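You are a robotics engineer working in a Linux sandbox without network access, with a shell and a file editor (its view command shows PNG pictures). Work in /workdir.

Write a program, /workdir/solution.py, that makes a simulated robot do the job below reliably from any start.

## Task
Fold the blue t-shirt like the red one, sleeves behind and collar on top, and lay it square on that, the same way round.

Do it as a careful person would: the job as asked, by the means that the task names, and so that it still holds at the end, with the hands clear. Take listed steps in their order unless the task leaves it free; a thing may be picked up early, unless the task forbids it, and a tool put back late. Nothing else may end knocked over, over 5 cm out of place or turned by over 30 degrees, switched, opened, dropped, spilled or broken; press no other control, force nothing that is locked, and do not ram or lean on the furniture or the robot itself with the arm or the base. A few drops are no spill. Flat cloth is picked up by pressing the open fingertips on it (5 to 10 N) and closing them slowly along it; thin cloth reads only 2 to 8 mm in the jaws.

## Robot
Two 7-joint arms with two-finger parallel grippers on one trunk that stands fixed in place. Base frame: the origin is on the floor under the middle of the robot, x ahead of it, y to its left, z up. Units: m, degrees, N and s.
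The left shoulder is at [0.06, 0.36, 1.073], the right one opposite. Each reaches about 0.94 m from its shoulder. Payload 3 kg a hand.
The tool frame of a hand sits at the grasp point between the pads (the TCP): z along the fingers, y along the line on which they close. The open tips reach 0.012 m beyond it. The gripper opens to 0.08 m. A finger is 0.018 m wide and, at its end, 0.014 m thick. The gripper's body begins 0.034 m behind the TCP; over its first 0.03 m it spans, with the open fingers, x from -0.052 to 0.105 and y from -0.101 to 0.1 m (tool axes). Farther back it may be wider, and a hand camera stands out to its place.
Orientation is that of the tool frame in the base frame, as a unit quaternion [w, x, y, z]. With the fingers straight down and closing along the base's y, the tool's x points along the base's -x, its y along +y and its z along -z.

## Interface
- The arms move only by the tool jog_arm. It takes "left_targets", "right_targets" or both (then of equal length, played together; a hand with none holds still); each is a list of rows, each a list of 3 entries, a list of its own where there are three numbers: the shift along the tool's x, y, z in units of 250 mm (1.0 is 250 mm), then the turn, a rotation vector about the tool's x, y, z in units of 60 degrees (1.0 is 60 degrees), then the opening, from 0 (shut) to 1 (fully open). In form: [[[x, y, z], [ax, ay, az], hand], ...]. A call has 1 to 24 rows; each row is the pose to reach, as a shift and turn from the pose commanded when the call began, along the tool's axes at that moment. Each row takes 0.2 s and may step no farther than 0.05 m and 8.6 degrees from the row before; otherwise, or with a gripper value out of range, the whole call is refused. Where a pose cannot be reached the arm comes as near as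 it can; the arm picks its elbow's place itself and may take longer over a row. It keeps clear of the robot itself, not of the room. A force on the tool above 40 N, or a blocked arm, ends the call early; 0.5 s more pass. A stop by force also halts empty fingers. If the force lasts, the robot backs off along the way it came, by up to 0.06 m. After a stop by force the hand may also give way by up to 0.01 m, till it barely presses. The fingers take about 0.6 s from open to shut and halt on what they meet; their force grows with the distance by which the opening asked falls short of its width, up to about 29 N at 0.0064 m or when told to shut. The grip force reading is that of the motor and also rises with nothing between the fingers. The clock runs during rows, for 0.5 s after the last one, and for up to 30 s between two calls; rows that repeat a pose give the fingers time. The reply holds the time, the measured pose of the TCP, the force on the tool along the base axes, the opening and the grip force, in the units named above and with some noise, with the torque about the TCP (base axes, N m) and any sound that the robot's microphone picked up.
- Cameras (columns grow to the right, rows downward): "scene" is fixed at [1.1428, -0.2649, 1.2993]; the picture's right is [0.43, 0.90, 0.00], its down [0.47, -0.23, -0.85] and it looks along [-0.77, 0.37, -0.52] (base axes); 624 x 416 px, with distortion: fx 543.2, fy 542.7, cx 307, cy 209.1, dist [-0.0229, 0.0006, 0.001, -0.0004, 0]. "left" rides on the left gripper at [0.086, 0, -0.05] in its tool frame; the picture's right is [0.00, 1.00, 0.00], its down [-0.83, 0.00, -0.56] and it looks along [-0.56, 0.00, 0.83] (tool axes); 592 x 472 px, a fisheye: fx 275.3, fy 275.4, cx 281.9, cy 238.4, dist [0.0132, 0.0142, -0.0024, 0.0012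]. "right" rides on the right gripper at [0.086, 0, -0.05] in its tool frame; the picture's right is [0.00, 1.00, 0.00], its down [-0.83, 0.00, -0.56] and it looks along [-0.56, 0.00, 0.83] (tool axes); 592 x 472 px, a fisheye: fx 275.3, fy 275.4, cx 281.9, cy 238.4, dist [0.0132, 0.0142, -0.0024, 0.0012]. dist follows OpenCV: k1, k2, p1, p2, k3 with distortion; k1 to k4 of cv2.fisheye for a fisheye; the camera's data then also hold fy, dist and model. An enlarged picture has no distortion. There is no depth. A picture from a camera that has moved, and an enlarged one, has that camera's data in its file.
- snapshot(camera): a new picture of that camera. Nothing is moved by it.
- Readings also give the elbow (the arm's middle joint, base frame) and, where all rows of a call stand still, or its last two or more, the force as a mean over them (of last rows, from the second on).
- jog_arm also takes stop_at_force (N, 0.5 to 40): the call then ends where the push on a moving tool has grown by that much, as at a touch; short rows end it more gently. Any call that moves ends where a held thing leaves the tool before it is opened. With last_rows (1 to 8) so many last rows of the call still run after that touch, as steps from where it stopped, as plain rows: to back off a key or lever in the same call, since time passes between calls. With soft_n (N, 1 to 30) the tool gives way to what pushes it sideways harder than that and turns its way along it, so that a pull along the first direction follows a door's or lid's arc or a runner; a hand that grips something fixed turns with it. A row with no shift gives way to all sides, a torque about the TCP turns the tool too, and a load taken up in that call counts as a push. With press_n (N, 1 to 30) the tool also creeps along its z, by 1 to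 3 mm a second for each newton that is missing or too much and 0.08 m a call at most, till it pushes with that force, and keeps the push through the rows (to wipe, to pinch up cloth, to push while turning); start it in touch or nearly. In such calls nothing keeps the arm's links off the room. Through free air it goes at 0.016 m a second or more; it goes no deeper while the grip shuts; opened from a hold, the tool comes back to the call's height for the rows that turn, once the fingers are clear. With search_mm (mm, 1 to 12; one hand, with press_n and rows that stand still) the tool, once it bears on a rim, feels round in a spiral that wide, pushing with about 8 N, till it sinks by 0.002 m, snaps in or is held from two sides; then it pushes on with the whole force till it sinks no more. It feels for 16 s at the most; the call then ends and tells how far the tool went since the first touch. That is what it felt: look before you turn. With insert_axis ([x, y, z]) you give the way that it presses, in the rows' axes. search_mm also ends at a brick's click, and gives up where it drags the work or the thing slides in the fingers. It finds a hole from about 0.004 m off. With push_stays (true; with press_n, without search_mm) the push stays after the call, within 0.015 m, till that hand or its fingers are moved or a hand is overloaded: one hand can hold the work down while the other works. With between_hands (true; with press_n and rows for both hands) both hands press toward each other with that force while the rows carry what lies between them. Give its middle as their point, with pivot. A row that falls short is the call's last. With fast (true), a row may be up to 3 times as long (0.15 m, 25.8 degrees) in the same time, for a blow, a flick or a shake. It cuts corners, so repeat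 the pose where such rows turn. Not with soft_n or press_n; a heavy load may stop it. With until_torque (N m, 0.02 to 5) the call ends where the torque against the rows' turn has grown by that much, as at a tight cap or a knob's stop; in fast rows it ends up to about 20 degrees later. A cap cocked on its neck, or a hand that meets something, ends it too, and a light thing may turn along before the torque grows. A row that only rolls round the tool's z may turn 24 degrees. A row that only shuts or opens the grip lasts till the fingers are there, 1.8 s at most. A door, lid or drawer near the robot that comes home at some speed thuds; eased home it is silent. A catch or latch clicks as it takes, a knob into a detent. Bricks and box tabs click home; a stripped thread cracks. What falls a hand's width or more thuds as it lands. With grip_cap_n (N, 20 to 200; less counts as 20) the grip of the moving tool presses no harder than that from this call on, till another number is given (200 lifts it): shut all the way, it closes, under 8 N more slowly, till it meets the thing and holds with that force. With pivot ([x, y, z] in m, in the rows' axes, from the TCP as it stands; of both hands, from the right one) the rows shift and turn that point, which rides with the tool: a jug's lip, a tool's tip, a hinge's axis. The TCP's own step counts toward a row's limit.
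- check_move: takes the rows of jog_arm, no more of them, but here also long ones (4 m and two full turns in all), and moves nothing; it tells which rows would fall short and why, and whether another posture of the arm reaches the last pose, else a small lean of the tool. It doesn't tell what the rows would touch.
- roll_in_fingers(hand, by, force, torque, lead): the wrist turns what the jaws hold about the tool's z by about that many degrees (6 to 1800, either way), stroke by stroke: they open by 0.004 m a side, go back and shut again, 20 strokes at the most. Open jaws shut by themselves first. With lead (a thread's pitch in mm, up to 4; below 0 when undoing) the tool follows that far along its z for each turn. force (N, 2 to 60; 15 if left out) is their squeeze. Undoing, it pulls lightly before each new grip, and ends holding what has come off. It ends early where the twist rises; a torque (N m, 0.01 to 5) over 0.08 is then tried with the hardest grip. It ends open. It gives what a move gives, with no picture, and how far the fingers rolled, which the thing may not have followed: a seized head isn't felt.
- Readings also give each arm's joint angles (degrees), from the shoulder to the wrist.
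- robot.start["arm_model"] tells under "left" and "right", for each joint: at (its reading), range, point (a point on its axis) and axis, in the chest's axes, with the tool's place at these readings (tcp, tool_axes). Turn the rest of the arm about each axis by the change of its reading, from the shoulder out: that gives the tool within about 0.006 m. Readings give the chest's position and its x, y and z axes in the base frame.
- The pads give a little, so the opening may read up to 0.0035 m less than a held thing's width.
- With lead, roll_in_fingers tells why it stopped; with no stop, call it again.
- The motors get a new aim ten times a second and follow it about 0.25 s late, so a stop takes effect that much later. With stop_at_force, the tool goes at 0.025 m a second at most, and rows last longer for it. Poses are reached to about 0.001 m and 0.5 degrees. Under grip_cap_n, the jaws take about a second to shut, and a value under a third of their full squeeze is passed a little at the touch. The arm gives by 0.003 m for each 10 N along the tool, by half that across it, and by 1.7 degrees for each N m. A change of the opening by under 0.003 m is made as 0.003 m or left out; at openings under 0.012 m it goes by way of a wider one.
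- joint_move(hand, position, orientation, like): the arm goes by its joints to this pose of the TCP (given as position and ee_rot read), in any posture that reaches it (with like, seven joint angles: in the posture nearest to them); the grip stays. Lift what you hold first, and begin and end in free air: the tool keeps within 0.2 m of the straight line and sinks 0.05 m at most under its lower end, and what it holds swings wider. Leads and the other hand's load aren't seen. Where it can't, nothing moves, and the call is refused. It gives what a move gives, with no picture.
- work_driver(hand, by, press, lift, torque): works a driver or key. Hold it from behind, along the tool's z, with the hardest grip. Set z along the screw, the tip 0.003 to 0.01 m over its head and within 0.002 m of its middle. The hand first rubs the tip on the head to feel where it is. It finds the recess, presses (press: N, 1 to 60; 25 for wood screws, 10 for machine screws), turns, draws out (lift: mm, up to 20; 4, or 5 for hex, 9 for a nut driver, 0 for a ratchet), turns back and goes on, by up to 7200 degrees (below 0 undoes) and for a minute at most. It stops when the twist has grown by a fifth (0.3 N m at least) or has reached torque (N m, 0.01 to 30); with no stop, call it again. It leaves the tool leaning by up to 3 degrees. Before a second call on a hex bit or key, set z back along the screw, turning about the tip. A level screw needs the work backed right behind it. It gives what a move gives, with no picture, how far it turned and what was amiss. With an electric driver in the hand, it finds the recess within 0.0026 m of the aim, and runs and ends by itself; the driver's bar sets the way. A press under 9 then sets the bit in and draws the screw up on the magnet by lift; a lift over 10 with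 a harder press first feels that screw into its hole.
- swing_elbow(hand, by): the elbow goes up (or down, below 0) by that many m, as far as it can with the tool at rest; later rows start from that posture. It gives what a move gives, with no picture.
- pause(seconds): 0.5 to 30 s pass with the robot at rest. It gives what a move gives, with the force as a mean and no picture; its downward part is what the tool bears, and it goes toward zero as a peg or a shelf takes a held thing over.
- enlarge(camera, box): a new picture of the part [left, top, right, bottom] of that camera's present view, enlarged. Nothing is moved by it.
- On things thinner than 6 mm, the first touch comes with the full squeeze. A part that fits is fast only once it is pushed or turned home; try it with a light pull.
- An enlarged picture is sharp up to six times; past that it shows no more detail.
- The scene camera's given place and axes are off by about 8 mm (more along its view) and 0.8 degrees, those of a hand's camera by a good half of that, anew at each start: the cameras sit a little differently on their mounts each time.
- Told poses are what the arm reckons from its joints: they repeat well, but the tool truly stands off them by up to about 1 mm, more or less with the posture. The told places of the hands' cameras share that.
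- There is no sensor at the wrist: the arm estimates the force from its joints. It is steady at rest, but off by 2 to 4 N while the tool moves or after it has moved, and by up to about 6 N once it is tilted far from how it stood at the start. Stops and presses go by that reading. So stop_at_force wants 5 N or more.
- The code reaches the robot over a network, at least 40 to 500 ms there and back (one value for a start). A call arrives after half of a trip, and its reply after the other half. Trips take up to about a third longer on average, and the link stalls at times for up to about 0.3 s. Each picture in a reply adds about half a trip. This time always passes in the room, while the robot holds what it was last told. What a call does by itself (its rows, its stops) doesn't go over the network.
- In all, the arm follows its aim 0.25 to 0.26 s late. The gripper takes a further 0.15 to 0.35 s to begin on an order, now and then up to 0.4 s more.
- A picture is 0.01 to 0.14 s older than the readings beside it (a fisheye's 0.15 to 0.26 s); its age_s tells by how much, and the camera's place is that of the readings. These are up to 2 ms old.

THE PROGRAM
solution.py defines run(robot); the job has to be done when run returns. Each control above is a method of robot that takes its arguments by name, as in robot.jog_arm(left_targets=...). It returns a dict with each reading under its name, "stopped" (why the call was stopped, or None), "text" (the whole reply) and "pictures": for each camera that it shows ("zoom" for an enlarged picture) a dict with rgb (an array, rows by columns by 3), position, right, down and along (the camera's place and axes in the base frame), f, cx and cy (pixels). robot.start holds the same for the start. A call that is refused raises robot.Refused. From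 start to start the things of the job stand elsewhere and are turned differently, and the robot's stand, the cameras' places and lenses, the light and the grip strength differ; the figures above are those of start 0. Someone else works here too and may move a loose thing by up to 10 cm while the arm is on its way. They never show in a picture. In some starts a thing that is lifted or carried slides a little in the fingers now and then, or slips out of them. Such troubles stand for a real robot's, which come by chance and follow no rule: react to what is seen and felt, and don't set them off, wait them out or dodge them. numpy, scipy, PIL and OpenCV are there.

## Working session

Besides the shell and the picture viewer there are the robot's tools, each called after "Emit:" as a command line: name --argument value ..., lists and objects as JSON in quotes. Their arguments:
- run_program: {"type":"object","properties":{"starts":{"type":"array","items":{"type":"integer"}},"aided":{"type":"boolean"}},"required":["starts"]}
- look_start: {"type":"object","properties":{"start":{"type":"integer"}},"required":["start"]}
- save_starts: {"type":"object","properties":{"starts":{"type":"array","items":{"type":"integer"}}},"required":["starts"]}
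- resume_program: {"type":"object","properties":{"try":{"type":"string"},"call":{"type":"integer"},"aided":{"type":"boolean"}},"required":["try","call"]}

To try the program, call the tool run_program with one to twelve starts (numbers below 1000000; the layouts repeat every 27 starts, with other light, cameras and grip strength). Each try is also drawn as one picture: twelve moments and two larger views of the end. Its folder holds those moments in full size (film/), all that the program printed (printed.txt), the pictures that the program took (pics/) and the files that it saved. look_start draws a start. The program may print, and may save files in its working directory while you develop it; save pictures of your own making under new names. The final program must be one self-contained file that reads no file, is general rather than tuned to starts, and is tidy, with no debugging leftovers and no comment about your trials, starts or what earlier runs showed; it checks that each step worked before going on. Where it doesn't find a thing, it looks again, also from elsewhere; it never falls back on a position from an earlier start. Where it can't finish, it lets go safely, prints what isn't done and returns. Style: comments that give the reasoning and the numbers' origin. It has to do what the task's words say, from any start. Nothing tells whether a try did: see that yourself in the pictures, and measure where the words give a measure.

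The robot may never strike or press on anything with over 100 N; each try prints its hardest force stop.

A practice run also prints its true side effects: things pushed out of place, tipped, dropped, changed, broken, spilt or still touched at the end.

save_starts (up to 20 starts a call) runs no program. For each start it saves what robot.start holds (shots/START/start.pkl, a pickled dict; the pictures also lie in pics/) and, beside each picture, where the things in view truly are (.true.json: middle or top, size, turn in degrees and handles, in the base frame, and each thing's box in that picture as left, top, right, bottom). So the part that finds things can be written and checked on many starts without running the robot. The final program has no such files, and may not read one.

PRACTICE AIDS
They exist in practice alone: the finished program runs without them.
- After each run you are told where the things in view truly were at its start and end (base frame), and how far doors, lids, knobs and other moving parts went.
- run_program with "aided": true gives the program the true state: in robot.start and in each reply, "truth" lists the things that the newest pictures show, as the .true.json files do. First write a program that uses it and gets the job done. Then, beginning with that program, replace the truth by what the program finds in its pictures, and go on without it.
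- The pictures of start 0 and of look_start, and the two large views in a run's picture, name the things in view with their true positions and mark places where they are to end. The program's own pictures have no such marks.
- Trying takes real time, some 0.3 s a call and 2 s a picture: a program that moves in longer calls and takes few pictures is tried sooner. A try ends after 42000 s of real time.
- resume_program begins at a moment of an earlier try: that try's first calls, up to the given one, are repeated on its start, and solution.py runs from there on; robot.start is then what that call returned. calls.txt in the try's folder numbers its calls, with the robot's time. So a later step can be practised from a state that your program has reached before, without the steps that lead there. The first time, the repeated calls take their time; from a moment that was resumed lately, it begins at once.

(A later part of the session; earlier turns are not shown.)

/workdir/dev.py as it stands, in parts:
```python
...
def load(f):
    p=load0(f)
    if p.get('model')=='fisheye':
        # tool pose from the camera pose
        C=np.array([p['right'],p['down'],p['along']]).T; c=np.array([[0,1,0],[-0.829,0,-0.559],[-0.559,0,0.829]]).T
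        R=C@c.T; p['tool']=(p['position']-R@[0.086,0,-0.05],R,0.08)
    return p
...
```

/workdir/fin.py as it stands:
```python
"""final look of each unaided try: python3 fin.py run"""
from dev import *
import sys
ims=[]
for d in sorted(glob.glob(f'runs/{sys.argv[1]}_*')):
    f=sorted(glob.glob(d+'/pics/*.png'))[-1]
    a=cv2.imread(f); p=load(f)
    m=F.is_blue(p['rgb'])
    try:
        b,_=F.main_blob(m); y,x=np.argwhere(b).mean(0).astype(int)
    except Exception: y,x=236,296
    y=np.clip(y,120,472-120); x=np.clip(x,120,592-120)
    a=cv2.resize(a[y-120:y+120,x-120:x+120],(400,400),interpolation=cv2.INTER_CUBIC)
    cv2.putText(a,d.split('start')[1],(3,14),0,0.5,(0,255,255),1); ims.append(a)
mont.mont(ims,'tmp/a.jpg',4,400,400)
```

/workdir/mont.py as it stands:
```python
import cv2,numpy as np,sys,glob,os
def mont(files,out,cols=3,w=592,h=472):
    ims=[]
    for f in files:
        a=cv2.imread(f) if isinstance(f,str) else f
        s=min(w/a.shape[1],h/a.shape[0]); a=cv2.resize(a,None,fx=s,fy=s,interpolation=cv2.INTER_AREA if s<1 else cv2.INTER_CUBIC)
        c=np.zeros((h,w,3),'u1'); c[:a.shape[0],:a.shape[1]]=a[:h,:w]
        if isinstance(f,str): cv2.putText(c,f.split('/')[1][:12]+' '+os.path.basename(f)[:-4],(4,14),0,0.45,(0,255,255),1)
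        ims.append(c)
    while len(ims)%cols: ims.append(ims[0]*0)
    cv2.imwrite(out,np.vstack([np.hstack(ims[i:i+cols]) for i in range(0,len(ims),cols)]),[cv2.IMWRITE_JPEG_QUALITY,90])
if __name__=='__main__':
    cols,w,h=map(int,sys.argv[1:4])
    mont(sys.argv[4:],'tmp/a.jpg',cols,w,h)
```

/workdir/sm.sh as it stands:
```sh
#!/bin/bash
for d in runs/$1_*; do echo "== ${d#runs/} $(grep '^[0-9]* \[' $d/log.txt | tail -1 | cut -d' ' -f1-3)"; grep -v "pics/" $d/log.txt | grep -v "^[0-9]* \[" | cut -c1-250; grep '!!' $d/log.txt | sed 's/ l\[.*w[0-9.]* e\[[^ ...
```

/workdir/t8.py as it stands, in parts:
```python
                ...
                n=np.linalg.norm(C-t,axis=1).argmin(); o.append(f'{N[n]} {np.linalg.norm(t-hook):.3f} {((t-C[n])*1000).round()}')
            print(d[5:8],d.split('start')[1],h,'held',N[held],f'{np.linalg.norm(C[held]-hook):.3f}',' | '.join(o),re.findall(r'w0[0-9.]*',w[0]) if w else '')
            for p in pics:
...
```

Emit:
run_program --starts '[788,815,798,802,790,817,799,793,787,797,808,809]' --aided true

```text
start 788: the program ran to its end; ended at 255 s after 135 calls; force stops 0; side effects: none; picture: runs/041_start788/film.png
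truly, at the start (base frame, m): blue t-shirt middle [0.446, -0.419, 0.752], its own corners (two of the hem, then the upper outer ends) [[0.39, -0.421, 0.733], [0.452, -0.415, 0.732], [0.452, -0.489, 0.731], [0.45, -0.296, 0.732]], the middle of its top edge [0.502, -0.404, 0.732], 22% lying open; folded red t-shirt middle [0.445, -0.12, 0.761], turned -99.0 degrees; folded white t-shirt middle [0.451, -0.127, 0.74], turned -100.0 degrees
truly, at the end (base frame, m): blue t-shirt middle [0.436, -0.115, 0.787], its own corners (two of the hem, then the upper outer ends) [[0.525, -0.094, 0.773], [0.51, -0.113, 0.773], [0.454, -0.118, 0.773], [0.465, -0.157, 0.785]], the middle of its top edge [0.552, -0.142, 0.773], 27% lying open; folded red t-shirt middle [0.445, -0.12, 0.761], turned -99.0 degrees; folded white t-shirt middle [0.451, -0.127, 0.74], turned -100.0 degrees

start 815: the program ran to its end; ended at 274 s after 149 calls; force stops 0; side effects: none; picture: runs/041_start815/film.png
truly, at the start (base frame, m): blue t-shirt middle [0.446, -0.419, 0.752], its own corners (two of the hem, then the upper outer ends) [[0.39, -0.421, 0.733], [0.452, -0.415, 0.732], [0.452, -0.489, 0.731], [0.45, -0.296, 0.732]], the middle of its top edge [0.502, -0.404, 0.732], 22% lying open; folded red t-shirt middle [0.445, -0.12, 0.761], turned -99.0 degrees; folded white t-shirt middle [0.451, -0.127, 0.74], turned -100.0 degrees
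truly, at the end (base frame, m): blue t-shirt middle [0.432, -0.12, 0.786], its own corners (two of the hem, then the upper outer ends) [[0.523, -0.113, 0.773], [0.5, -0.127, 0.773], [0.451, -0.112, 0.773], [0.467, -0.166, 0.786]], the middle of its top edge [0.548, -0.144, 0.773], 27% lying open; folded red t-shirt middle [0.445, -0.12, 0.761], turned -99.0 degrees; folded white t-shirt middle [0.451, -0.127, 0.74], turned -100.0 degrees

start 798: the program ran to its end; ended at 271 s after 146 calls; force stops 0; side effects: none; picture: runs/041_start798/film.png
truly, at the start (base frame, m): blue t-shirt middle [0.479, -0.429, 0.752], its own corners (two of the hem, then the upper outer ends) [[0.428, -0.45, 0.733], [0.484, -0.423, 0.732], [0.51, -0.492, 0.731], [0.44, -0.312, 0.732]], the middle of its top edge [0.527, -0.396, 0.732], 22% lying open; folded red t-shirt middle [0.494, -0.092, 0.761], turned -93.0 degrees; folded white t-shirt middle [0.501, -0.094, 0.74], turned -94.0 degrees
truly, at the end (base frame, m): blue t-shirt middle [0.487, -0.092, 0.786], its own corners (two of the hem, then the upper outer ends) [[0.572, -0.081, 0.773], [0.57, -0.094, 0.773], [0.51, -0.087, 0.773], [0.52, -0.141, 0.783]], the middle of its top edge [0.603, -0.1, 0.773], 26% lying open; folded red t-shirt middle [0.494, -0.092, 0.761], turned -93.0 degrees; folded white t-shirt middle [0.501, -0.094, 0.74], turned -94.0 degrees

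start 802: the program ran to its end; ended at 331 s after 202 calls; force stops 0; side effects: none; picture: runs/041_start802/film.png
truly, at the start (base frame, m): blue t-shirt middle [0.421, -0.431, 0.752], its own corners (two of the hem, then the upper outer ends) [[0.366, -0.444, 0.733], [0.426, -0.427, 0.732], [0.44, -0.499, 0.731], [0.401, -0.31, 0.732]], the middle of its top edge [0.473, -0.406, 0.732], 22% lying open; folded red t-shirt middle [0.542, -0.147, 0.761], turned -82.0 degrees; folded white t-shirt middle [0.55, -0.14, 0.74], turned -83.0 degrees
truly, at the end (base frame, m): blue t-shirt middle [0.507, -0.153, 0.785], its own corners (two of the hem, then the upper outer ends) [[0.622, -0.105, 0.775], [0.608, -0.155, 0.773], [0.508, -0.133, 0.773], [0.524, -0.194, 0.783]], the middle of its top edge [0.608, -0.137, 0.784], 27% lying open; folded red t-shirt middle [0.542, -0.147, 0.761], turned -82.0 degrees; folded white t-shirt middle [0.55, -0.14, 0.74], turned -83.0 degrees

start 790: the program ran to its end; ended at 305 s after 157 calls; force stops 0; side effects: none; picture: runs/041_start790/film.png
truly, at the start (base frame, m): blue t-shirt middle [0.717, 0.09, 0.752], its own corners (two of the hem, then the upper outer ends) [[0.67, 0.06, 0.733], [0.72, 0.097, 0.732], [0.758, 0.034, 0.731], [0.658, 0.198, 0.732]], the middle of its top edge [0.758, 0.131, 0.732], 22% lying open; folded red t-shirt middle [0.781, 0.405, 0.761], turned -97.0 degrees; folded white t-shirt middle [0.787, 0.399, 0.74], turned -98.0 degrees
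truly, at the end (base frame, m): blue t-shirt middle [0.78, 0.405, 0.784], its own corners (two of the hem, then the upper outer ends) [[0.869, 0.409, 0.773], [0.844, 0.361, 0.782], [0.822, 0.41, 0.773], [0.797, 0.357, 0.785]], the middle of its top edge [0.894, 0.374, 0.773], 29% lying open; folded red t-shirt middle [0.79, 0.4, 0.761], turned -103.0 degrees; folded white t-shirt middle [0.797, 0.396, 0.74], turned -104.0 degrees

start 817: the program ran to its end; ended at 320 s after 163 calls; force stops 0; side effects: none; picture: runs/041_start817/film.png
truly, at the start (base frame, m): blue t-shirt middle [0.717, 0.09, 0.752], its own corners (two of the hem, then the upper outer ends) [[0.67, 0.06, 0.733], [0.72, 0.097, 0.732], [0.758, 0.034, 0.731], [0.658, 0.198, 0.732]], the middle of its top edge [0.758, 0.131, 0.732], 22% lying open; folded red t-shirt middle [0.781, 0.405, 0.761], turned -97.0 degrees; folded white t-shirt middle [0.787, 0.399, 0.74], turned -98.0 degrees
truly, at the end (base frame, m): blue t-shirt middle [0.774, 0.406, 0.785], its own corners (two of the hem, then the upper outer ends) [[0.85, 0.406, 0.775], [0.835, 0.361, 0.775], [0.815, 0.41, 0.773], [0.783, 0.36, 0.781]], the middle of its top edge [0.891, 0.376, 0.773], 30% lying open; folded red t-shirt middle [0.782, 0.405, 0.761], turned -106.0 degrees; folded white t-shirt middle [0.788, 0.402, 0.74], turned -106.0 degrees

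start 799: the program ran to its end; ended at 280 s after 135 calls; force stops 0; side effects: none; picture: runs/041_start799/film.png
truly, at the start (base frame, m): blue t-shirt middle [0.645, -0.087, 0.752], its own corners (two of the hem, then the upper outer ends) [[0.615, -0.134, 0.733], [0.645, -0.08, 0.732], [0.706, -0.121, 0.731], [0.546, -0.014, 0.731]], the middle of its top edge [0.664, -0.033, 0.732], 22% lying open; folded red t-shirt middle [0.496, 0.188, 0.761], turned -42.0 degrees; folded white t-shirt middle [0.501, 0.197, 0.74], turned -43.0 degrees
truly, at the end (base frame, m): blue t-shirt middle [0.493, 0.18, 0.783], its own corners (two of the hem, then the upper outer ends) [[0.536, 0.262, 0.773], [0.581, 0.235, 0.773], [0.489, 0.2, 0.774], [0.542, 0.166, 0.785]], the middle of its top edge [0.562, 0.271, 0.774], 29% lying open; folded red t-shirt middle [0.496, 0.188, 0.761], turned -42.0 degrees; folded white t-shirt middle [0.5, 0.197, 0.74], turned -43.0 degrees

start 793: the program ran to its end; ended at 274 s after 140 calls; force stops 0; side effects: none; picture: runs/041_start793/film.png
truly, at the start (base frame, m): blue t-shirt middle [0.634, -0.008, 0.752], its own corners (two of the hem, then the upper outer ends) [[0.609, -0.058, 0.733], [0.634, -0.001, 0.732], [0.698, -0.036, 0.731], [0.528, 0.054, 0.732]], the middle of its top edge [0.648, 0.048, 0.732], 22% lying open; folded red t-shirt middle [0.473, 0.329, 0.761], turned -49.0 degrees; folded white t-shirt middle [0.479, 0.331, 0.74], turned -50.0 degrees
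truly, at the end (base frame, m): blue t-shirt middle [0.456, 0.327, 0.782], its own corners (two of the hem, then the upper outer ends) [[0.49, 0.391, 0.773], [0.541, 0.37, 0.773], [0.474, 0.357, 0.779], [0.493, 0.318, 0.772]], the middle of its top edge [0.544, 0.412, 0.773], 31% lying open; folded red t-shirt middle [0.473, 0.329, 0.761], turned -49.0 degrees; folded white t-shirt middle [0.479, 0.331, 0.74], turned -50.0 degrees

start 787: the program ran to its end; ended at 271 s after 137 calls; force stops 0; side effects: none; picture: runs/041_start787/film.png
truly, at the start (base frame, m): blue t-shirt middle [0.556, 0.009, 0.752], its own corners (two of the hem, then the upper outer ends) [[0.535, -0.042, 0.733], [0.555, 0.016, 0.732], [0.622, -0.014, 0.731], [0.445, 0.063, 0.732]], the middle of its top edge [0.565, 0.066, 0.732], 22% lying open; folded red t-shirt middle [0.47, 0.283, 0.761], turned -15.0 degrees; folded white t-shirt middle [0.473, 0.286, 0.74], turned -16.0 degrees
truly, at the end (base frame, m): blue t-shirt middle [0.464, 0.275, 0.786], its own corners (two of the hem, then the upper outer ends) [[0.479, 0.349, 0.776], [0.492, 0.352, 0.774], [0.458, 0.302, 0.772], [0.502, 0.307, 0.79]], the middle of its top edge [0.5, 0.383, 0.773], 27% lying open; folded red t-shirt middle [0.47, 0.283, 0.761], turned -15.0 degrees; folded white t-shirt middle [0.473, 0.286, 0.74], turned -16.0 degrees

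start 797: the program ran to its end; ended at 325 s after 191 calls; force stops 0; side effects: none; picture: runs/041_start797/film.png
truly, at the start (base frame, m): blue t-shirt middle [0.673, -0.081, 0.752], its own corners (two of the hem, then the upper outer ends) [[0.66, -0.135, 0.733], [0.67, -0.074, 0.732], [0.742, -0.093, 0.731], [0.554, -0.047, 0.732]], the middle of its top edge [0.672, -0.023, 0.732], 22% lying open; folded red t-shirt middle [0.442, 0.159, 0.761], turned -20.0 degrees; folded white t-shirt middle [0.446, 0.163, 0.74], turned -22.0 degrees
truly, at the end (base frame, m): blue t-shirt middle [0.441, 0.154, 0.786], its own corners (two of the hem, then the upper outer ends) [[0.448, 0.243, 0.774], [0.466, 0.222, 0.773], [0.445, 0.182, 0.773], [0.49, 0.162, 0.795]], the middle of its top edge [0.478, 0.262, 0.773], 27% lying open; folded red t-shirt middle [0.442, 0.159, 0.761], turned -20.0 degrees; folded white t-shirt middle [0.446, 0.163, 0.74], turned -22.0 degrees

start 808: the program ran to its end; ended at 282 s after 134 calls; force stops 0; side effects: none; picture: runs/041_start808/film.png
truly, at the start (base frame, m): blue t-shirt middle [0.713, 0.083, 0.752], its own corners (two of the hem, then the upper outer ends) [[0.692, 0.032, 0.733], [0.712, 0.091, 0.732], [0.779, 0.06, 0.731], [0.603, 0.138, 0.732]], the middle of its top edge [0.723, 0.14, 0.732], 22% lying open; folded red t-shirt middle [0.503, 0.29, 0.761], turned -58.0 degrees; folded white t-shirt middle [0.51, 0.291, 0.74], turned -59.0 degrees
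truly, at the end (base frame, m): blue t-shirt middle [0.493, 0.287, 0.786], its own corners (two of the hem, then the upper outer ends) [[0.561, 0.349, 0.773], [0.563, 0.321, 0.773], [0.493, 0.31, 0.773], [0.532, 0.291, 0.791]], the middle of its top edge [0.594, 0.342, 0.773], 27% lying open; folded red t-shirt middle [0.503, 0.29, 0.761], turned -59.0 degrees; folded white t-shirt middle [0.51, 0.291, 0.74], turned -59.0 degrees

start 809: the program ran to its end; ended at 271 s after 138 calls; force stops 0; side effects: none; picture: runs/041_start809/film.png
truly, at the start (base frame, m): blue t-shirt middle [0.649, -0.069, 0.752], its own corners (two of the hem, then the upper outer ends) [[0.64, -0.123, 0.733], [0.647, -0.062, 0.732], [0.719, -0.076, 0.731], [0.53, -0.041, 0.732]], the middle of its top edge [0.646, -0.011, 0.732], 22% lying open; folded red t-shirt middle [0.491, 0.155, 0.761], turned -41.0 degrees; folded white t-shirt middle [0.495, 0.164, 0.74], turned -42.0 degrees
truly, at the end (base frame, m): blue t-shirt middle [0.488, 0.149, 0.785], its own corners (two of the hem, then the upper outer ends) [[0.529, 0.225, 0.773], [0.546, 0.205, 0.773], [0.497, 0.169, 0.772], [0.543, 0.15, 0.784]], the middle of its top edge [0.566, 0.236, 0.773], 28% lying open; folded red t-shirt middle [0.491, 0.155, 0.761], turned -41.0 degrees; folded white t-shirt middle [0.495, 0.164, 0.74], turned -42.0 degrees
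```

```bash
cd /workdir; ./sm.sh 041 | grep -v "^mounts\|^tips\|^doubled" | cut -c1-230; python3 fin.py 041
```

```text
== 041_start787 136 [3326] t=270.7
parcel: edges off by [-0.004  0.011  0.003  0.001], size by [ 0.007 -0.01 ], collar by -0.011, sticks out by 0.002, fills 0.92 of its rectangle
The blue shirt lies folded on the red one.
== 041_start788 134 [3002] t=255.3
parcel: edges off by [-0.006  0.011  0.005  0.002], size by [ 0.01  -0.008], collar by -0.014, sticks out by 0.004, fills 0.92 of its rectangle
The blue shirt lies folded on the red one.
== 041_start790 156 [3276] t=305.4
parcel: edges off by [-0.014 -0.009  0.004  0.007], size by [0.017 0.015], collar by -0.002, sticks out by 0.004, fills 0.84 of its rectangle
The blue shirt lies folded on the red one.
== 041_start793 139 [3208] t=273.6
parcel: edges off by [-0.009  0.003  0.003  0.016], size by [0.013 0.013], collar by 0.001, sticks out by 0.007, fills 0.91 of its rectangle
The blue shirt lies folded on the red one.
== 041_start797 191 [3443] t=324.4
Mishap in the step "check": a move fell short by 0.260 (out of reach).
Mishap in the step "spread": a move fell short by 0.272 (out of reach).
Not done: the blue shirt does not lie neatly folded on the red one.
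158 [3417] t=290.2 check>look>travel>move n11F  !! left hand out of reach, approached as far as the arm can: row 5 (row 5: joint 5, 6 at its end (1 is at the shoulder); short by 0.01 m and 5.0 degrees)
161 [3421] t=293.7 check>look>travel>move>move n6F  !! left hand out of reach, approached as far as the arm can: row 1 (row 1: joint 5, 6 at its end (1 is at the shoulder); short by 0.024 m and 11.0 degrees)
164 [3425] t=299.6 check>look>travel>part_arms>move n5F  !! left hand out of reach, approached as far as the arm can: row 1 (row 1: joint 5, 6 at its end (1 is at the shoulder); short by 0.071 m and 17.0 degrees)
166 [3427] t=302.2 check>look>travel>move n4F  !! left hand out of reach, approached as far as the arm can: row 1 (row 1: joint 5, 6 at its end (1 is at the shoulder); short by 0.036 m and 17.0 degrees)
169 [3428] t=304.9 check>look>travel>move>move n4F  !! left hand out of reach, approached as far as the arm can: row 1 (row 1: joint 5, 6 at its end (1 is at the shoulder); short by 0.035 m and 17.0 degrees)
173 [3431] t=308.4 put_down>part_arms>move n5F  !! left hand out of reach, approached as far as the arm can: row 1 (row 1: joint 5, 6 at its end (1 is at the shoulder); short by 0.071 m and 17.0 degrees)
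175 [3433] t=310.2 spread>take_cuff>find_shirt>look>travel>move n3F  !! left hand out of reach, approached as far as the arm can: row 1 (row 1: joint 5, 6 at its end (1 is at the shoulder); short by 0.07 m and 11.0 degrees)
178 [3435] t=312.9 spread>take_cuff>find_shirt>look>travel>move>move n3F  !! left hand out of reach, approached as far as the arm can: row 1 (row 1: joint 5, 6 at its end (1 is at the shoulder); short by 0.072 m and 11.0 degrees)
181 [3436] t=315.5 spread>take_cuff>find_shirt>look>travel>part_arms>move n5F  !! left hand out of reach, approached as far as the arm can: row 1 (row 1: joint 5, 6 at its end (1 is at the shoulder); short by 0.07 m and 17.0 degre
183 [3438] t=317.3 spread>take_cuff>find_shirt>look>travel>move n3F  !! left hand out of reach, approached as far as the arm can: row 1 (row 1: joint 5, 6 at its end (1 is at the shoulder); short by 0.072 m and 11.0 degrees)
186 [3439] t=320.0 spread>take_cuff>find_shirt>look>travel>move>move n3F  !! left hand out of reach, approached as far as the arm can: row 1 (row 1: joint 5, 6 at its end (1 is at the shoulder); short by 0.072 m and 11.0 degrees)
190 [3442] t=323.5 put_down>part_arms>move n5F  !! left hand out of reach, approached as far as the arm can: row 1 (row 1: joint 5, 6 at its end (1 is at the shoulder); short by 0.07 m and 17.0 degrees)
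== 041_start798 145 [3275] t=271.0
parcel: edges off by [-0.001  0.006  0.007 -0.002], size by [ 0.009 -0.008], collar by -0.007, sticks out by 0.005, fills 0.91 of its rectangle
The blue shirt lies folded on the red one.
113 [2149] t=207.0 stack>look_at_pile>look>travel>move n13F  !! left hand out of reach, approached as far as the arm can: row 1 (row 1: the arm would meet the other arm; short by 0.069 m and 0.0 degrees)
== 041_start799 134 [3390] t=279.6
parcel: edges off by [ 0.002 -0.009  0.002  0.002], size by [0.001 0.01 ], collar by 0.006, sticks out by 0.003, fills 0.93 of its rectangle
The blue shirt lies folded on the red one.
== 041_start802 201 [2951] t=331.3
Mishap in the step "survey": the fingers met nothing.
the pile has been moved
parcel: edges off by [0.005 0.01  0.002 0.002], size by [-0.002 -0.007], collar by -0.004, sticks out by 0.004, fills 0.95 of its rectangle
The blue shirt lies folded on the red one.
== 041_start808 133 [3317] t=281.1
parcel: edges off by [-0.009  0.004  0.002  0.003], size by [ 0.011 -0.001], collar by -0.008, sticks out by 0.005, fills 0.89 of its rectangle
The blue shirt lies folded on the red one.
== 041_start809 137 [3363] t=270.4
parcel: edges off by [-0.003 -0.     0.006  0.002], size by [0.01  0.003], collar by -0.007, sticks out by 0.006, fills 0.93 of its rectangle
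The blue shirt lies folded on the red one.
== 041_start815 148 [3289] t=274.0
parcel: edges off by [-0.009  0.003  0.005 -0.001], size by [ 0.015 -0.003], collar by -0.009, sticks out by 0.005, fills 0.90 of its rectangle
The blue shirt lies folded on the red one.
115 [2158] t=211.4 halve>release>move n3  !! left hand out of reach, approached as far as the arm can: row 3 (row 3: the arm would meet the other arm; short by 0.017 m and 0.0 degrees)
116 [2159] t=212.2 stack>look_at_pile>look>travel>move n13F  !! left hand out of reach, approached as far as the arm can: row 1 (row 1: the arm would meet the other arm; short by 0.013 m and 0.0 degrees)
== 041_start817 162 [3327] t=319.3
parcel: edges off by [-0.002 -0.015  0.009  0.006], size by [0.01 0.02], collar by 0.004, sticks out by 0.004, fills 0.86 of its rectangle
The blue shirt lies folded on the red one.
```

```bash
cd /workdir; grep "feel>press\|Mishap\|mounts\|stack>picture\|stack>move\|stack>carry\|look_at_pile>look>picture\|survey>look>pic" runs/041_start802/log.txt | sed 's/ e\[[^]]*\]//g; s/, /,/g; s/>move//; s/survey>feel>press>stay//; s/ w0[0-9.]*//g' | awk '{if ($0 ~ /l\[0.36/) {print $1,$4,$7,$8} else print substr($0,1,120)}' | paste -sd'|' | fold -w 4000; python3 - <<'EOF'
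from dev import *
for f in sorted(glob.glob('runs/041*/state.pkl')):
    s=pickle.load(open(f,'rb')); print(f[14:17],round(s['level'],4),round(s['planner'].pile.top,4),s['planner'].pile.half.round(3),end=' | ')
EOF
```

```text
mounts [[0.4,0.5,3.4,-0.36,0.04,-0.37],[-2.4,-8.0,0.6,0.85,0.31,0.44]]|32 n22 r[0.609,-0.602,0.77] F1.5|33 n4 r[0.608,-0.601,0.762] F1.7|34 n4 r[0.609,-0.602,0.756] F1.2|35 n4 r[0.609,-0.602,0.751] F2.2|36 n4 r[0.609,-0.602,0.746] F1.1|37 n4 r[0.609,-0.601,0.742] F4.6|38 n4 r[0.609,-0.601,0.742] F6.6|39 n2 r[0.609,-0.601,0.742] F10.9|   42 pics/049_right.png survey>look>picture [[0.366,-0.444,0.733],[0.426,-0.427,0.732],[0.44,-0.499,0.731],[0.401,-0.31|45 n22 r[0.54,-0.146,0.829] F3.3|46 n4 r[0.54,-0.146,0.825] F2.8|47 n4 r[0.54,-0.146,0.821] F2.4|48 n4 r[0.539,-0.146,0.816] F2.4|49 n4 r[0.54,-0.146,0.812] F2.9|50 n4 r[0.54,-0.146,0.808] F1.6|51 n4 r[0.54,-0.146,0.802] F1.4|52 n4 r[0.539,-0.146,0.796] F1.3|53 n4 r[0.539,-0.146,0.791] F2.4|54 n4 r[0.539,-0.146,0.786] F2.0|55 n4 r[0.54,-0.146,0.782] F2.6|56 n4 r[0.539,-0.146,0.78] F3.7|Mishap in the step "survey": the fingers met nothing.|mounts [[0.0,1.6,-0.3,0.08,0.0,0.03],[0.0,0.4,0.2,0.03,-0.02,0.05]]|97 n22 r[0.599,-0.611,0.742] F7.4|98 n4 r[0.599,-0.611,0.742] F7.6|99 n2 r[0.599,-0.611,0.742] F9.7|   102 pics/119_right.png survey>look>picture [[0.366,-0.444,0.733],[0.426,-0.427,0.732],[0.44,-0.499,0.731],[0.401,-0.3|105 n22 r[0.553,-0.141,0.823] F2.4|106 n4 r[0.553,-0.141,0.818] F2.5|107 n4 r[0.552,-0.142,0.813] F0.2|108 n4 r[0.552,-0.141,0.804] F2.2|109 n4 r[0.553,-0.141,0.799] F2.5|110 n4 r[0.553,-0.142,0.794] F1.6|111 n4 r[0.552,-0.142,0.788] F2.0|112 n4 r[0.552,-0.141,0.783] F3.3|113 n4 r[0.552,-0.141,0.781] F4.5|114 n4 r[0.552,-0.141,0.779] F6.4|115 n2 r[0.552,-0.141,0.778] F8.8|   149 pics/175_right.png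 halve>look_at_pile>look>picture [[0.245,-0.327,0.667],[0.249,-0.624,0.68],[0.521,-0.696,0.731]|   175 pics/204_right.png stack>look_at_pile>look>picture [[0.599,-0.323,0.732],[0.516,-0.624,0.732],[0.417,-0.631,0.731|191 [2570] t=316.9 stack>carry_and_lay n21 l[0.46,-0.12,1.131] F0.4 r[0.628,-0.093,1.134] F-0.2 |   192 pics/223_left.png stack>picture [[0.652,-0.081,1.079],[0.638,-0.092,0.885],[0.548,-0.121,0.808],[0.539,-0.071,1.0|   193 pics/224_right.png stack>picture [[0.652,-0.081,1.079],[0.639,-0.096,0.884],[0.549,-0.123,0.809],[0.539,-0.072,1.|194 [2676] t=320.0 stack n10 l[0.457,-0.276,0.956] F0.2 r[0.623,-0.248,0.957] F1.1 |195 [2795] t=322.6 stack n10 l[0.425,-0.09,0.798] F1.0 r[0.591,-0.063,0.794] F1.9 
787 0.7309 0.7664 [0.115 0.092] | 788 0.7305 0.7667 [0.113 0.092] | 790 0.7305 0.7667 [0.113 0.091] | 793 0.7299 0.7675 [0.113 0.091] | 797 0.7299 0.7659 [0.115 0.093] | 798 0.7302 0.7666 [0.114 0.091] | 799 0.7302 0.767 [0.114 0.091] | 802 0.7299 0.7662 [0.115 0.093] | 808 0.7299 0.7658 [0.114 0.092] | 809 0.7304 0.7664 [0.113 0.091] | 815 0.7306 0.767 [0.114 0.092] | 817 0.7304 0.7669 [0.113 0.09 ] | 
```

```bash
cd /workdir && python3 - <<'EOF'
from dev import *
for fn,st,r in pickle.load(open('runs/041_start797/snaps.pkl','rb'))[-9:]:
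    print(fn,st,np.round(r['left_joint angles']).astype(int).tolist(),np.round(r['left_position'],2))
EOF
grep -n "" runs/041_start797/log.txt | sed -n 152,166p | grep -v picture | sed 's/, /,/g; s/>move//; s/ F[-0-9.]* w[0-9.]*//g' | cut -c1-170
```

```text
152:148 [2960] t=266.4 stack>take>stay n2 l[0.62,-0.03,0.747] e[0.33,0.23,1.2,22,52] r[0.506,-0.143,0.747] e[0.28,-0.27,1.3,20,31] 
153:149 [3164] t=271.5 stack>carry_and_lay n22 l[0.428,0.243,1.132] e[-0.03,0.36,1.39,7,-30] r[0.369,0.084,1.134] e[0.06,-0.32,1.4,29,-9] 
156:152 [3251] t=274.7 stack n9 l[0.572,0.193,0.956] e[0.18,0.33,1.38,9,8] r[0.515,0.035,0.957] e[0.19,-0.28,1.36,23,14] 
157:153 [3326] t=279.5 stack n9 l[0.394,0.255,0.798] e[0.16,0.63,1.22,-85,56] r[0.339,0.096,0.796] e[0.15,-0.17,1.32,66,26] 
158:154 [3346] t=280.7 stack>release>stay n1 l[0.394,0.257,0.797] e[0.16,0.64,1.22,-85,56] r[0.339,0.096,0.796] e[0.15,-0.17,1.32,66,26] 
159:155 [3364] t=282.4 stack>release>raise_elbows n0 l[0.394,0.256,0.797] e[0.21,0.53,1.3,-67,36] r[0.339,0.096,0.796] e[0.15,-0.17,1.32,66,26] 
160:156 [3390] t=283.3 stack>release>raise_elbows n0 l[0.394,0.257,0.797] e[0.21,0.53,1.3,-67,36] r[0.339,0.096,0.796] e[0.15,-0.17,1.32,66,26] 
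161:157 [3413] t=284.6 stack>release n3 l[0.38,0.292,0.909] e[0.09,0.48,1.38,-117,20] r[0.306,0.078,0.908] e[0.11,-0.26,1.38,65,6] 
162:158 [3417] t=290.2 check>look>travel n11F l[0.508,0.242,0.988] e[0.16,0.27,1.37,78,14] r[0.412,-0.146,0.998] e[0.05,-0.41,1.4,51,-22]  !! left hand out of reach,appro
163:159 [3418] t=291.1 check>look>travel>raise_elbows n0 l[0.508,0.243,0.989] e[0.16,0.27,1.37,78,14] r[0.412,-0.145,0.998] e[0.05,-0.41,1.4,51,-22] 
164:160 [3419] t=292.1 check>look>travel>raise_elbows n0 l[0.508,0.243,0.989] e[0.16,0.27,1.37,78,14] r[0.412,-0.145,0.998] e[0.05,-0.41,1.4,51,-22] 
165:161 [3421] t=293.7 check>look>travel>move n6F l[0.508,0.244,0.988] e[0.16,0.27,1.37,79,14] r[0.405,-0.216,1.013] e[0.01,-0.45,1.38,46,-32]  !! left hand out of reach,
166:162 [3422] t=296.3 check>look>travel>part_arms n6F l[0.508,0.244,0.989] e[0.16,0.27,1.37,79,14] r[0.362,-0.572,1.09] e[-0.11,-0.48,1.32,19,-49] Traceback (most recent call last):
  File "<stdin>", line 3, in <module>
KeyError: 'left_joint angles'
```

```bash
cd /workdir && wc -l src/*.py && cat src/a_head.py && cat src/c_arms.py
```

```text
  102 src/a_head.py
  505 src/b_vision.py
  173 src/c_arms.py
  256 src/d_plan.py
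  540 src/e_steps.py
 1576 total
"""Fold the blue t-shirt like the red one and lay it on the pile.

Cloth slides on the table, so every fold is made in the air, by gravity:
  1. spread: take a cuff, find the other cuff on the hanging shirt, pull the
     two apart and lay the shirt down with its front up;
  2. halve: lift it by the line half way between collar and hem and lay it down
     doubled, collar half on top;
  3. stack: lift it by the line that becomes one side of the parcel, so that this
     side's sleeve falls behind, and lay it on the pile with a stroke out and back
     that leaves the other side and sleeve underneath.
Every stage is measured from above before the next one is begun. A pile that stands
too far off for both hands is slid nearer for the last stage and then back to its place.
Lengths are in m, angles in degrees, in the base frame unless said otherwise.
"""
from collections import namedtuple
from contextlib import suppress
from itertools import combinations, product

import cv2
import numpy as np
from scipy.ndimage import gaussian_filter, maximum_filter
from scipy.optimize import least_squares
from scipy.signal import find_peaks
from scipy.spatial.transform import Rotation

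HANDS = ('left', 'right')
OTHER = {'left': 'right', 'right': 'left'}
SIGN = {'left': 1, 'right': -1}
SHOULDER = {h: np.array([0.06, 0.36 * SIGN[h], 1.073]) for h in HANDS}
TIP = 0.012            # the finger tips reach this far beyond the TCP
UP = np.array([0.0, 0.0, 1.0])

# The shirt, measured lying flat.
BODY = 0.315           # width
LENGTH = 0.229         # from the collar to a fold half way down
CUFF = 0.092           # length of a sleeve's open end
SPAN = 0.48            # between the sleeves' tips
DISC = 0.077           # diameter of the orange print on the centre line of the front
CREASE = 0.05          # half way from collar to hem lies this far below the print's middle
NECK = 0.104           # the collar's seam dips to this far above the print's middle
LAYER = 0.005          # one layer holds the pressing tips this far off the table


class Failed(Exception):
    """A step did not do what it should; the message says what."""


class FaceDown(Failed):
    """The shirt lies flat, but shows its back."""


class Moved(Failed):
    """The shirt is no longer where it was seen; a new look is enough."""


# ---------------------------------------------------------------- plane geometry

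def unit(angle):
    return np.array([np.cos(np.radians(angle)), np.sin(np.radians(angle))])


def bearing(v):
    return float(np.degrees(np.arctan2(v[1], v[0])))


def wrap(angle, about=0.0):
    return (angle - about + 180) % 360 - 180 + about


def at(xy, z):
    return np.array([xy[0], xy[1], z])


class Frame(namedtuple('Frame', 'origin angle')):
    """Axes on the table. On a shirt, 'ahead' is towards the collar."""

    def axes(self):
        return np.array([unit(self.angle), unit(self.angle + 90)])

    def world(self, ahead_left):
        return self.origin + np.asarray(ahead_left, float) @ self.axes()

    def local(self, xy):
        return (np.asarray(xy)[..., :2] - self.origin) @ self.axes().T

    def moved(self, ahead, left=0.0, turn=0.0):
        return Frame(self.world((ahead, left)), self.angle + turn)


class Slab(namedtuple('Slab', 'frame half top')):
    """A level rectangle: the table top or the top of the pile."""

    def outside(self, xy, corner=0.0):
        """Distance from the outline (its corners rounded by a radius), below zero within it."""
        d = np.abs(self.frame.local(xy)) - self.half + corner
        return np.linalg.norm(np.maximum(d, 0), axis=-1) + np.minimum(d.max(-1), 0) - corner

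    def past_far_side(self, xy):
        """Distance beyond the long side across from the robot, where a chair may stand against it."""
        k = self.half.argmin()
        return -np.sign(self.frame.local(np.zeros(2))[k]) * self.frame.local(xy)[..., k] - self.half[k]


# ---------------------------------------------------------------- the arms

# A hand points down, its camera looking towards 'yaw'. 'lean' swings the finger tips towards
# that heading, about the line on which the jaws close; 'roll' swings them to its left.
Pose = namedtuple('Pose', 'p yaw lean roll grip')
DOWN = np.diag([-1.0, 1.0, -1.0])
CAMERA = np.array([0.086, 0.0, -0.05])
# Finger tips and the lower corners of the gripper's body and camera, in the tool's axes.
HULL = np.array([[x, s * y, z] for s in (1, -1) for x, y, z in
                 ((0, 0.03, TIP), (-0.035, 0.1, -0.036), (0.035, 0.1, -0.036), (0.105, 0.03, -0.034))])
HAND_LENGTH = 0.207                    # from the TCP back to the last joint
LONGEST, SHORTEST = 0.695, 0.30        # shoulder to wrist: the elbow's range, with a little to spare
WRIST_RANGE = 150                      # the last joint turns 166 degrees either way


def orient(yaw, lean=0.0, roll=0.0):
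    angles = np.stack(np.broadcast_arrays(yaw, roll, -np.asarray(lean)), -1)
    return Rotation.from_euler('ZXY', angles, degrees=True).as_matrix() @ DOWN


def easy_yaw(hand, p):
    """The heading at which the last joint stands in the middle of its range."""
    return bearing(p[:2] - SHOULDER[hand][:2]) - 45 * SIGN[hand]


def normed(v):
    return v / np.linalg.norm(v, axis=-1, keepdims=True)


def square_to(v, axis):
    return normed(v - (v * axis).sum(-1, keepdims=True) * axis)


def arm_shape(hand, p, rot):
    """The arm's stretch, and centres of balls that cover it, with the elbow carried high.

    The links' lengths are those of robot.start['arm_model'].
    """
    jaws, fingers = rot[..., 1], rot[..., 2]
    last = p - HAND_LENGTH * fingers
    forearm = last - SHOULDER[hand] - 0.2 * UP
    for _ in range(3):                        # the wrist is offset towards the forearm, which depends on it
        out = square_to(forearm, fingers)
        wrist = last - 0.088 * out
        line, stretch = normed(wrist - SHOULDER[hand]), np.linalg.norm(wrist - SHOULDER[hand], axis=-1)
        dip = np.arccos(np.clip((stretch**2 + 0.393**2 - 0.327**2) / (2 * 0.393 * stretch), -1, 1)) + np.radians(12)
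        forearm = np.cos(dip)[..., None] * line - np.sin(dip)[..., None] * square_to(UP, line)
    bulge = wrist + 0.075 * SIGN[hand] * np.cross(fingers, out)    # the wrist's drive, on the inner side
    hand_body = p - 0.09 * fingers
    return stretch, np.stack([hand_body, hand_body + 0.078 * jaws, hand_body - 0.078 * jaws,
                              last + 0.025 * fingers, last - 0.038 * fingers, wrist, bulge,
                              bulge - 0.125 * forearm, wrist - 0.21 * forearm, wrist - 0.31 * forearm], -2)


# Fitted to where the robot halts its arms short of each other.
BALL_RADII = np.array([0.057, 0.031, 0.031, 0.046, 0.045, 0.056, 0.058, 0.042, 0.062, 0.078])
SHOULDER_RADIUS = 0.13


def crowding(gap):
    """Cost of a gap between the arms; the balls are good to about 0.01."""
    return 30 * np.maximum(0.04 - gap, 0) + 250 * np.maximum(0.02 - gap, 0)


def strain(hand, p, yaw, stretch):
    """Cost of a posture: nothing in comfort, 2 and more for a pose that won't be reached."""
    twist = np.abs(wrap(yaw - easy_yaw(hand, p)))
    return (200 * np.maximum(stretch - LONGEST, 0) + 50 * np.maximum(SHORTEST - stretch, 0)
            + np.maximum(twist - WRIST_RANGE + 10, 0) / 6)


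class Arms:
    """Moves in the base frame, each made as one call so that cloth is carried smoothly."""

    def __init__(self, robot):
        self.robot, self.reply = robot, robot.start
        self.grip = {h: min(1.0, self.width(h) / 0.08) for h in HANDS}
        self.mounts = {h: np.zeros(6) for h in HANDS}

    def position(self, hand):
        return np.array(self.reply[hand + '_position'])

    def rotation(self, hand):
        w, x, y, z = self.reply[hand + '_ee_rot']
        return Rotation.from_quat([x, y, z, w]).as_matrix()

    def width(self, hand):
        return self.reply[hand + '_width']

    def pose(self, hand):
        yaw, roll, pitch = Rotation.from_matrix(self.rotation(hand) @ DOWN).as_euler('ZXY', degrees=True)
        return Pose(self.position(hand), yaw, -pitch, roll, self.grip[hand])

    def picture(self, camera):
        pic = dict(self.robot.snapshot(camera=camera)['pictures'][camera])
        if camera in HANDS:
            pic['tool'] = self.position(camera), self.rotation(camera), self.width(camera)
            return remounted(pic, self.mounts[camera])
        return pic

    def pause(self, seconds):
        self.reply = self.robot.pause(seconds=seconds)

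    def raise_elbows(self, hands=HANDS):
        """Left to themselves the elbows sink inwards, into each other's way."""
        for hand in hands:
            self.reply = self.robot.swing_elbow(hand=hand, by=0.15)

    def is_wound(self, hand):
        """Whether the elbow has gone round the shoulder instead of over it; it then can't be kept high."""
        turn, lean = self.reply[hand + '_joint angles'][:2]
        return abs(turn) > (70 if lean < 0 else 110)

    def unwind(self, hand, p):
        """Go by the joints to a place ahead of the shoulder, with the arm in one upright plane."""
        with suppress(self.robot.Refused):
            self.reply = self.robot.joint_move(hand=hand, position=p.tolist(), orientation=[0, 0, 1, 0],
                                               like=[0, 20, 0, 100, 0, 60, 0])

    def play(self, rows, **options):
        """One jog_arm call; rows holds for each hand a list of (position, rotation, grip)."""
        for hand, path in rows.items():
            p0, rot0 = self.position(hand), self.rotation(hand)
            options[hand + '_targets'] = [
                [((p - p0) @ rot0 / 0.25).tolist(),
                 (Rotation.from_matrix(rot0.T @ rot).as_rotvec(degrees=True) / 60).tolist(), float(grip)]
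                for p, rot, grip in path]
            self.grip[hand] = path[-1][2]
        try:
            self.reply = self.robot.jog_arm(**options)
        except self.robot.Refused as refusal:
            raise Failed(f'a move was refused: {refusal}')

    def stay(self, grips, **options):
        """Rows that keep the pose and work the jaws: a list of openings for each hand."""
        self.play({h: [(self.position(h), self.rotation(h), g) for g in gs] for h, gs in grips.items()},
                  **options)

    def move(self, stations, step=0.045, turn=7.0, ease=False, slack=0.02, resumes=2):
        """Go through stations ({hand: Pose}; the same hands in each) at about a step a row."""
        hands = list(stations[0])
        tracks = {}
        for h in hands:
            poses = [self.pose(h)] + [s[h] for s in stations]
            # Headings are taken within the wrist's range, so that it never turns the wrong way round.
            tracks[h] = np.array([[*q.p, wrap(q.yaw, easy_yaw(h, q.p)), q.lean, q.roll, q.grip] for q in poses])
        legs = np.max([np.linalg.norm(np.diff(t[:, k:k + 3], axis=0), axis=1) / size
                       for t in tracks.values() for k, size in ((0, step), (3, turn))], 0)
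        marks = np.r_[0, np.cumsum(legs + 1e-3)]
        ramp = 6 if ease else 1
        pace = np.convolve(np.ones(min(int(np.ceil(marks[-1])), 25 - ramp)), np.ones(ramp))
        times = np.cumsum(pace) / pace.sum() * marks[-1]
        rows, fast = {}, False
        for h, track in tracks.items():
            t = np.array([np.interp(np.r_[0, times], marks, column) for column in track.T]).T
            rots = orient(t[:, 3], t[:, 4], t[:, 5])
            turns = Rotation.from_matrix(rots[:-1].transpose(0, 2, 1) @ rots[1:]).magnitude()
            fast |= np.linalg.norm(np.diff(t[:, :3], axis=0), axis=1).max() > 0.049 or turns.max() > 0.148
            grips = track[np.clip(np.searchsorted(marks, times - 1e-9), 1, len(marks) - 1), 6]
            rows[h] = list(zip(t[1:, :3], rots[1:], grips))
        self.play(rows, **({'fast': True} if fast else {}))
        misses = np.array([[np.linalg.norm(self.position(h) - p)
                            + 0.1 * Rotation.from_matrix(rot.T @ self.rotation(h)).magnitude()
                            for p, rot, _ in rows[h]] for h in hands]).max(0)
        if misses[-1] <= slack:
            return
        if self.reply['stopped'] and 'force' in self.reply['stopped'] or not resumes:
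            raise Failed(f'a move fell short by {misses[-1]:.3f} ({self.reply["stopped"] or "out of reach"})')
        # A row that falls short ends the call, even if only an elbow was in the way.
        self.raise_elbows(hands)
        done = min(np.searchsorted(marks, times[misses.argmin()] + 0.5), len(stations)) - 1
        self.move(stations[done:], step, turn, ease, slack, resumes - 1)
```

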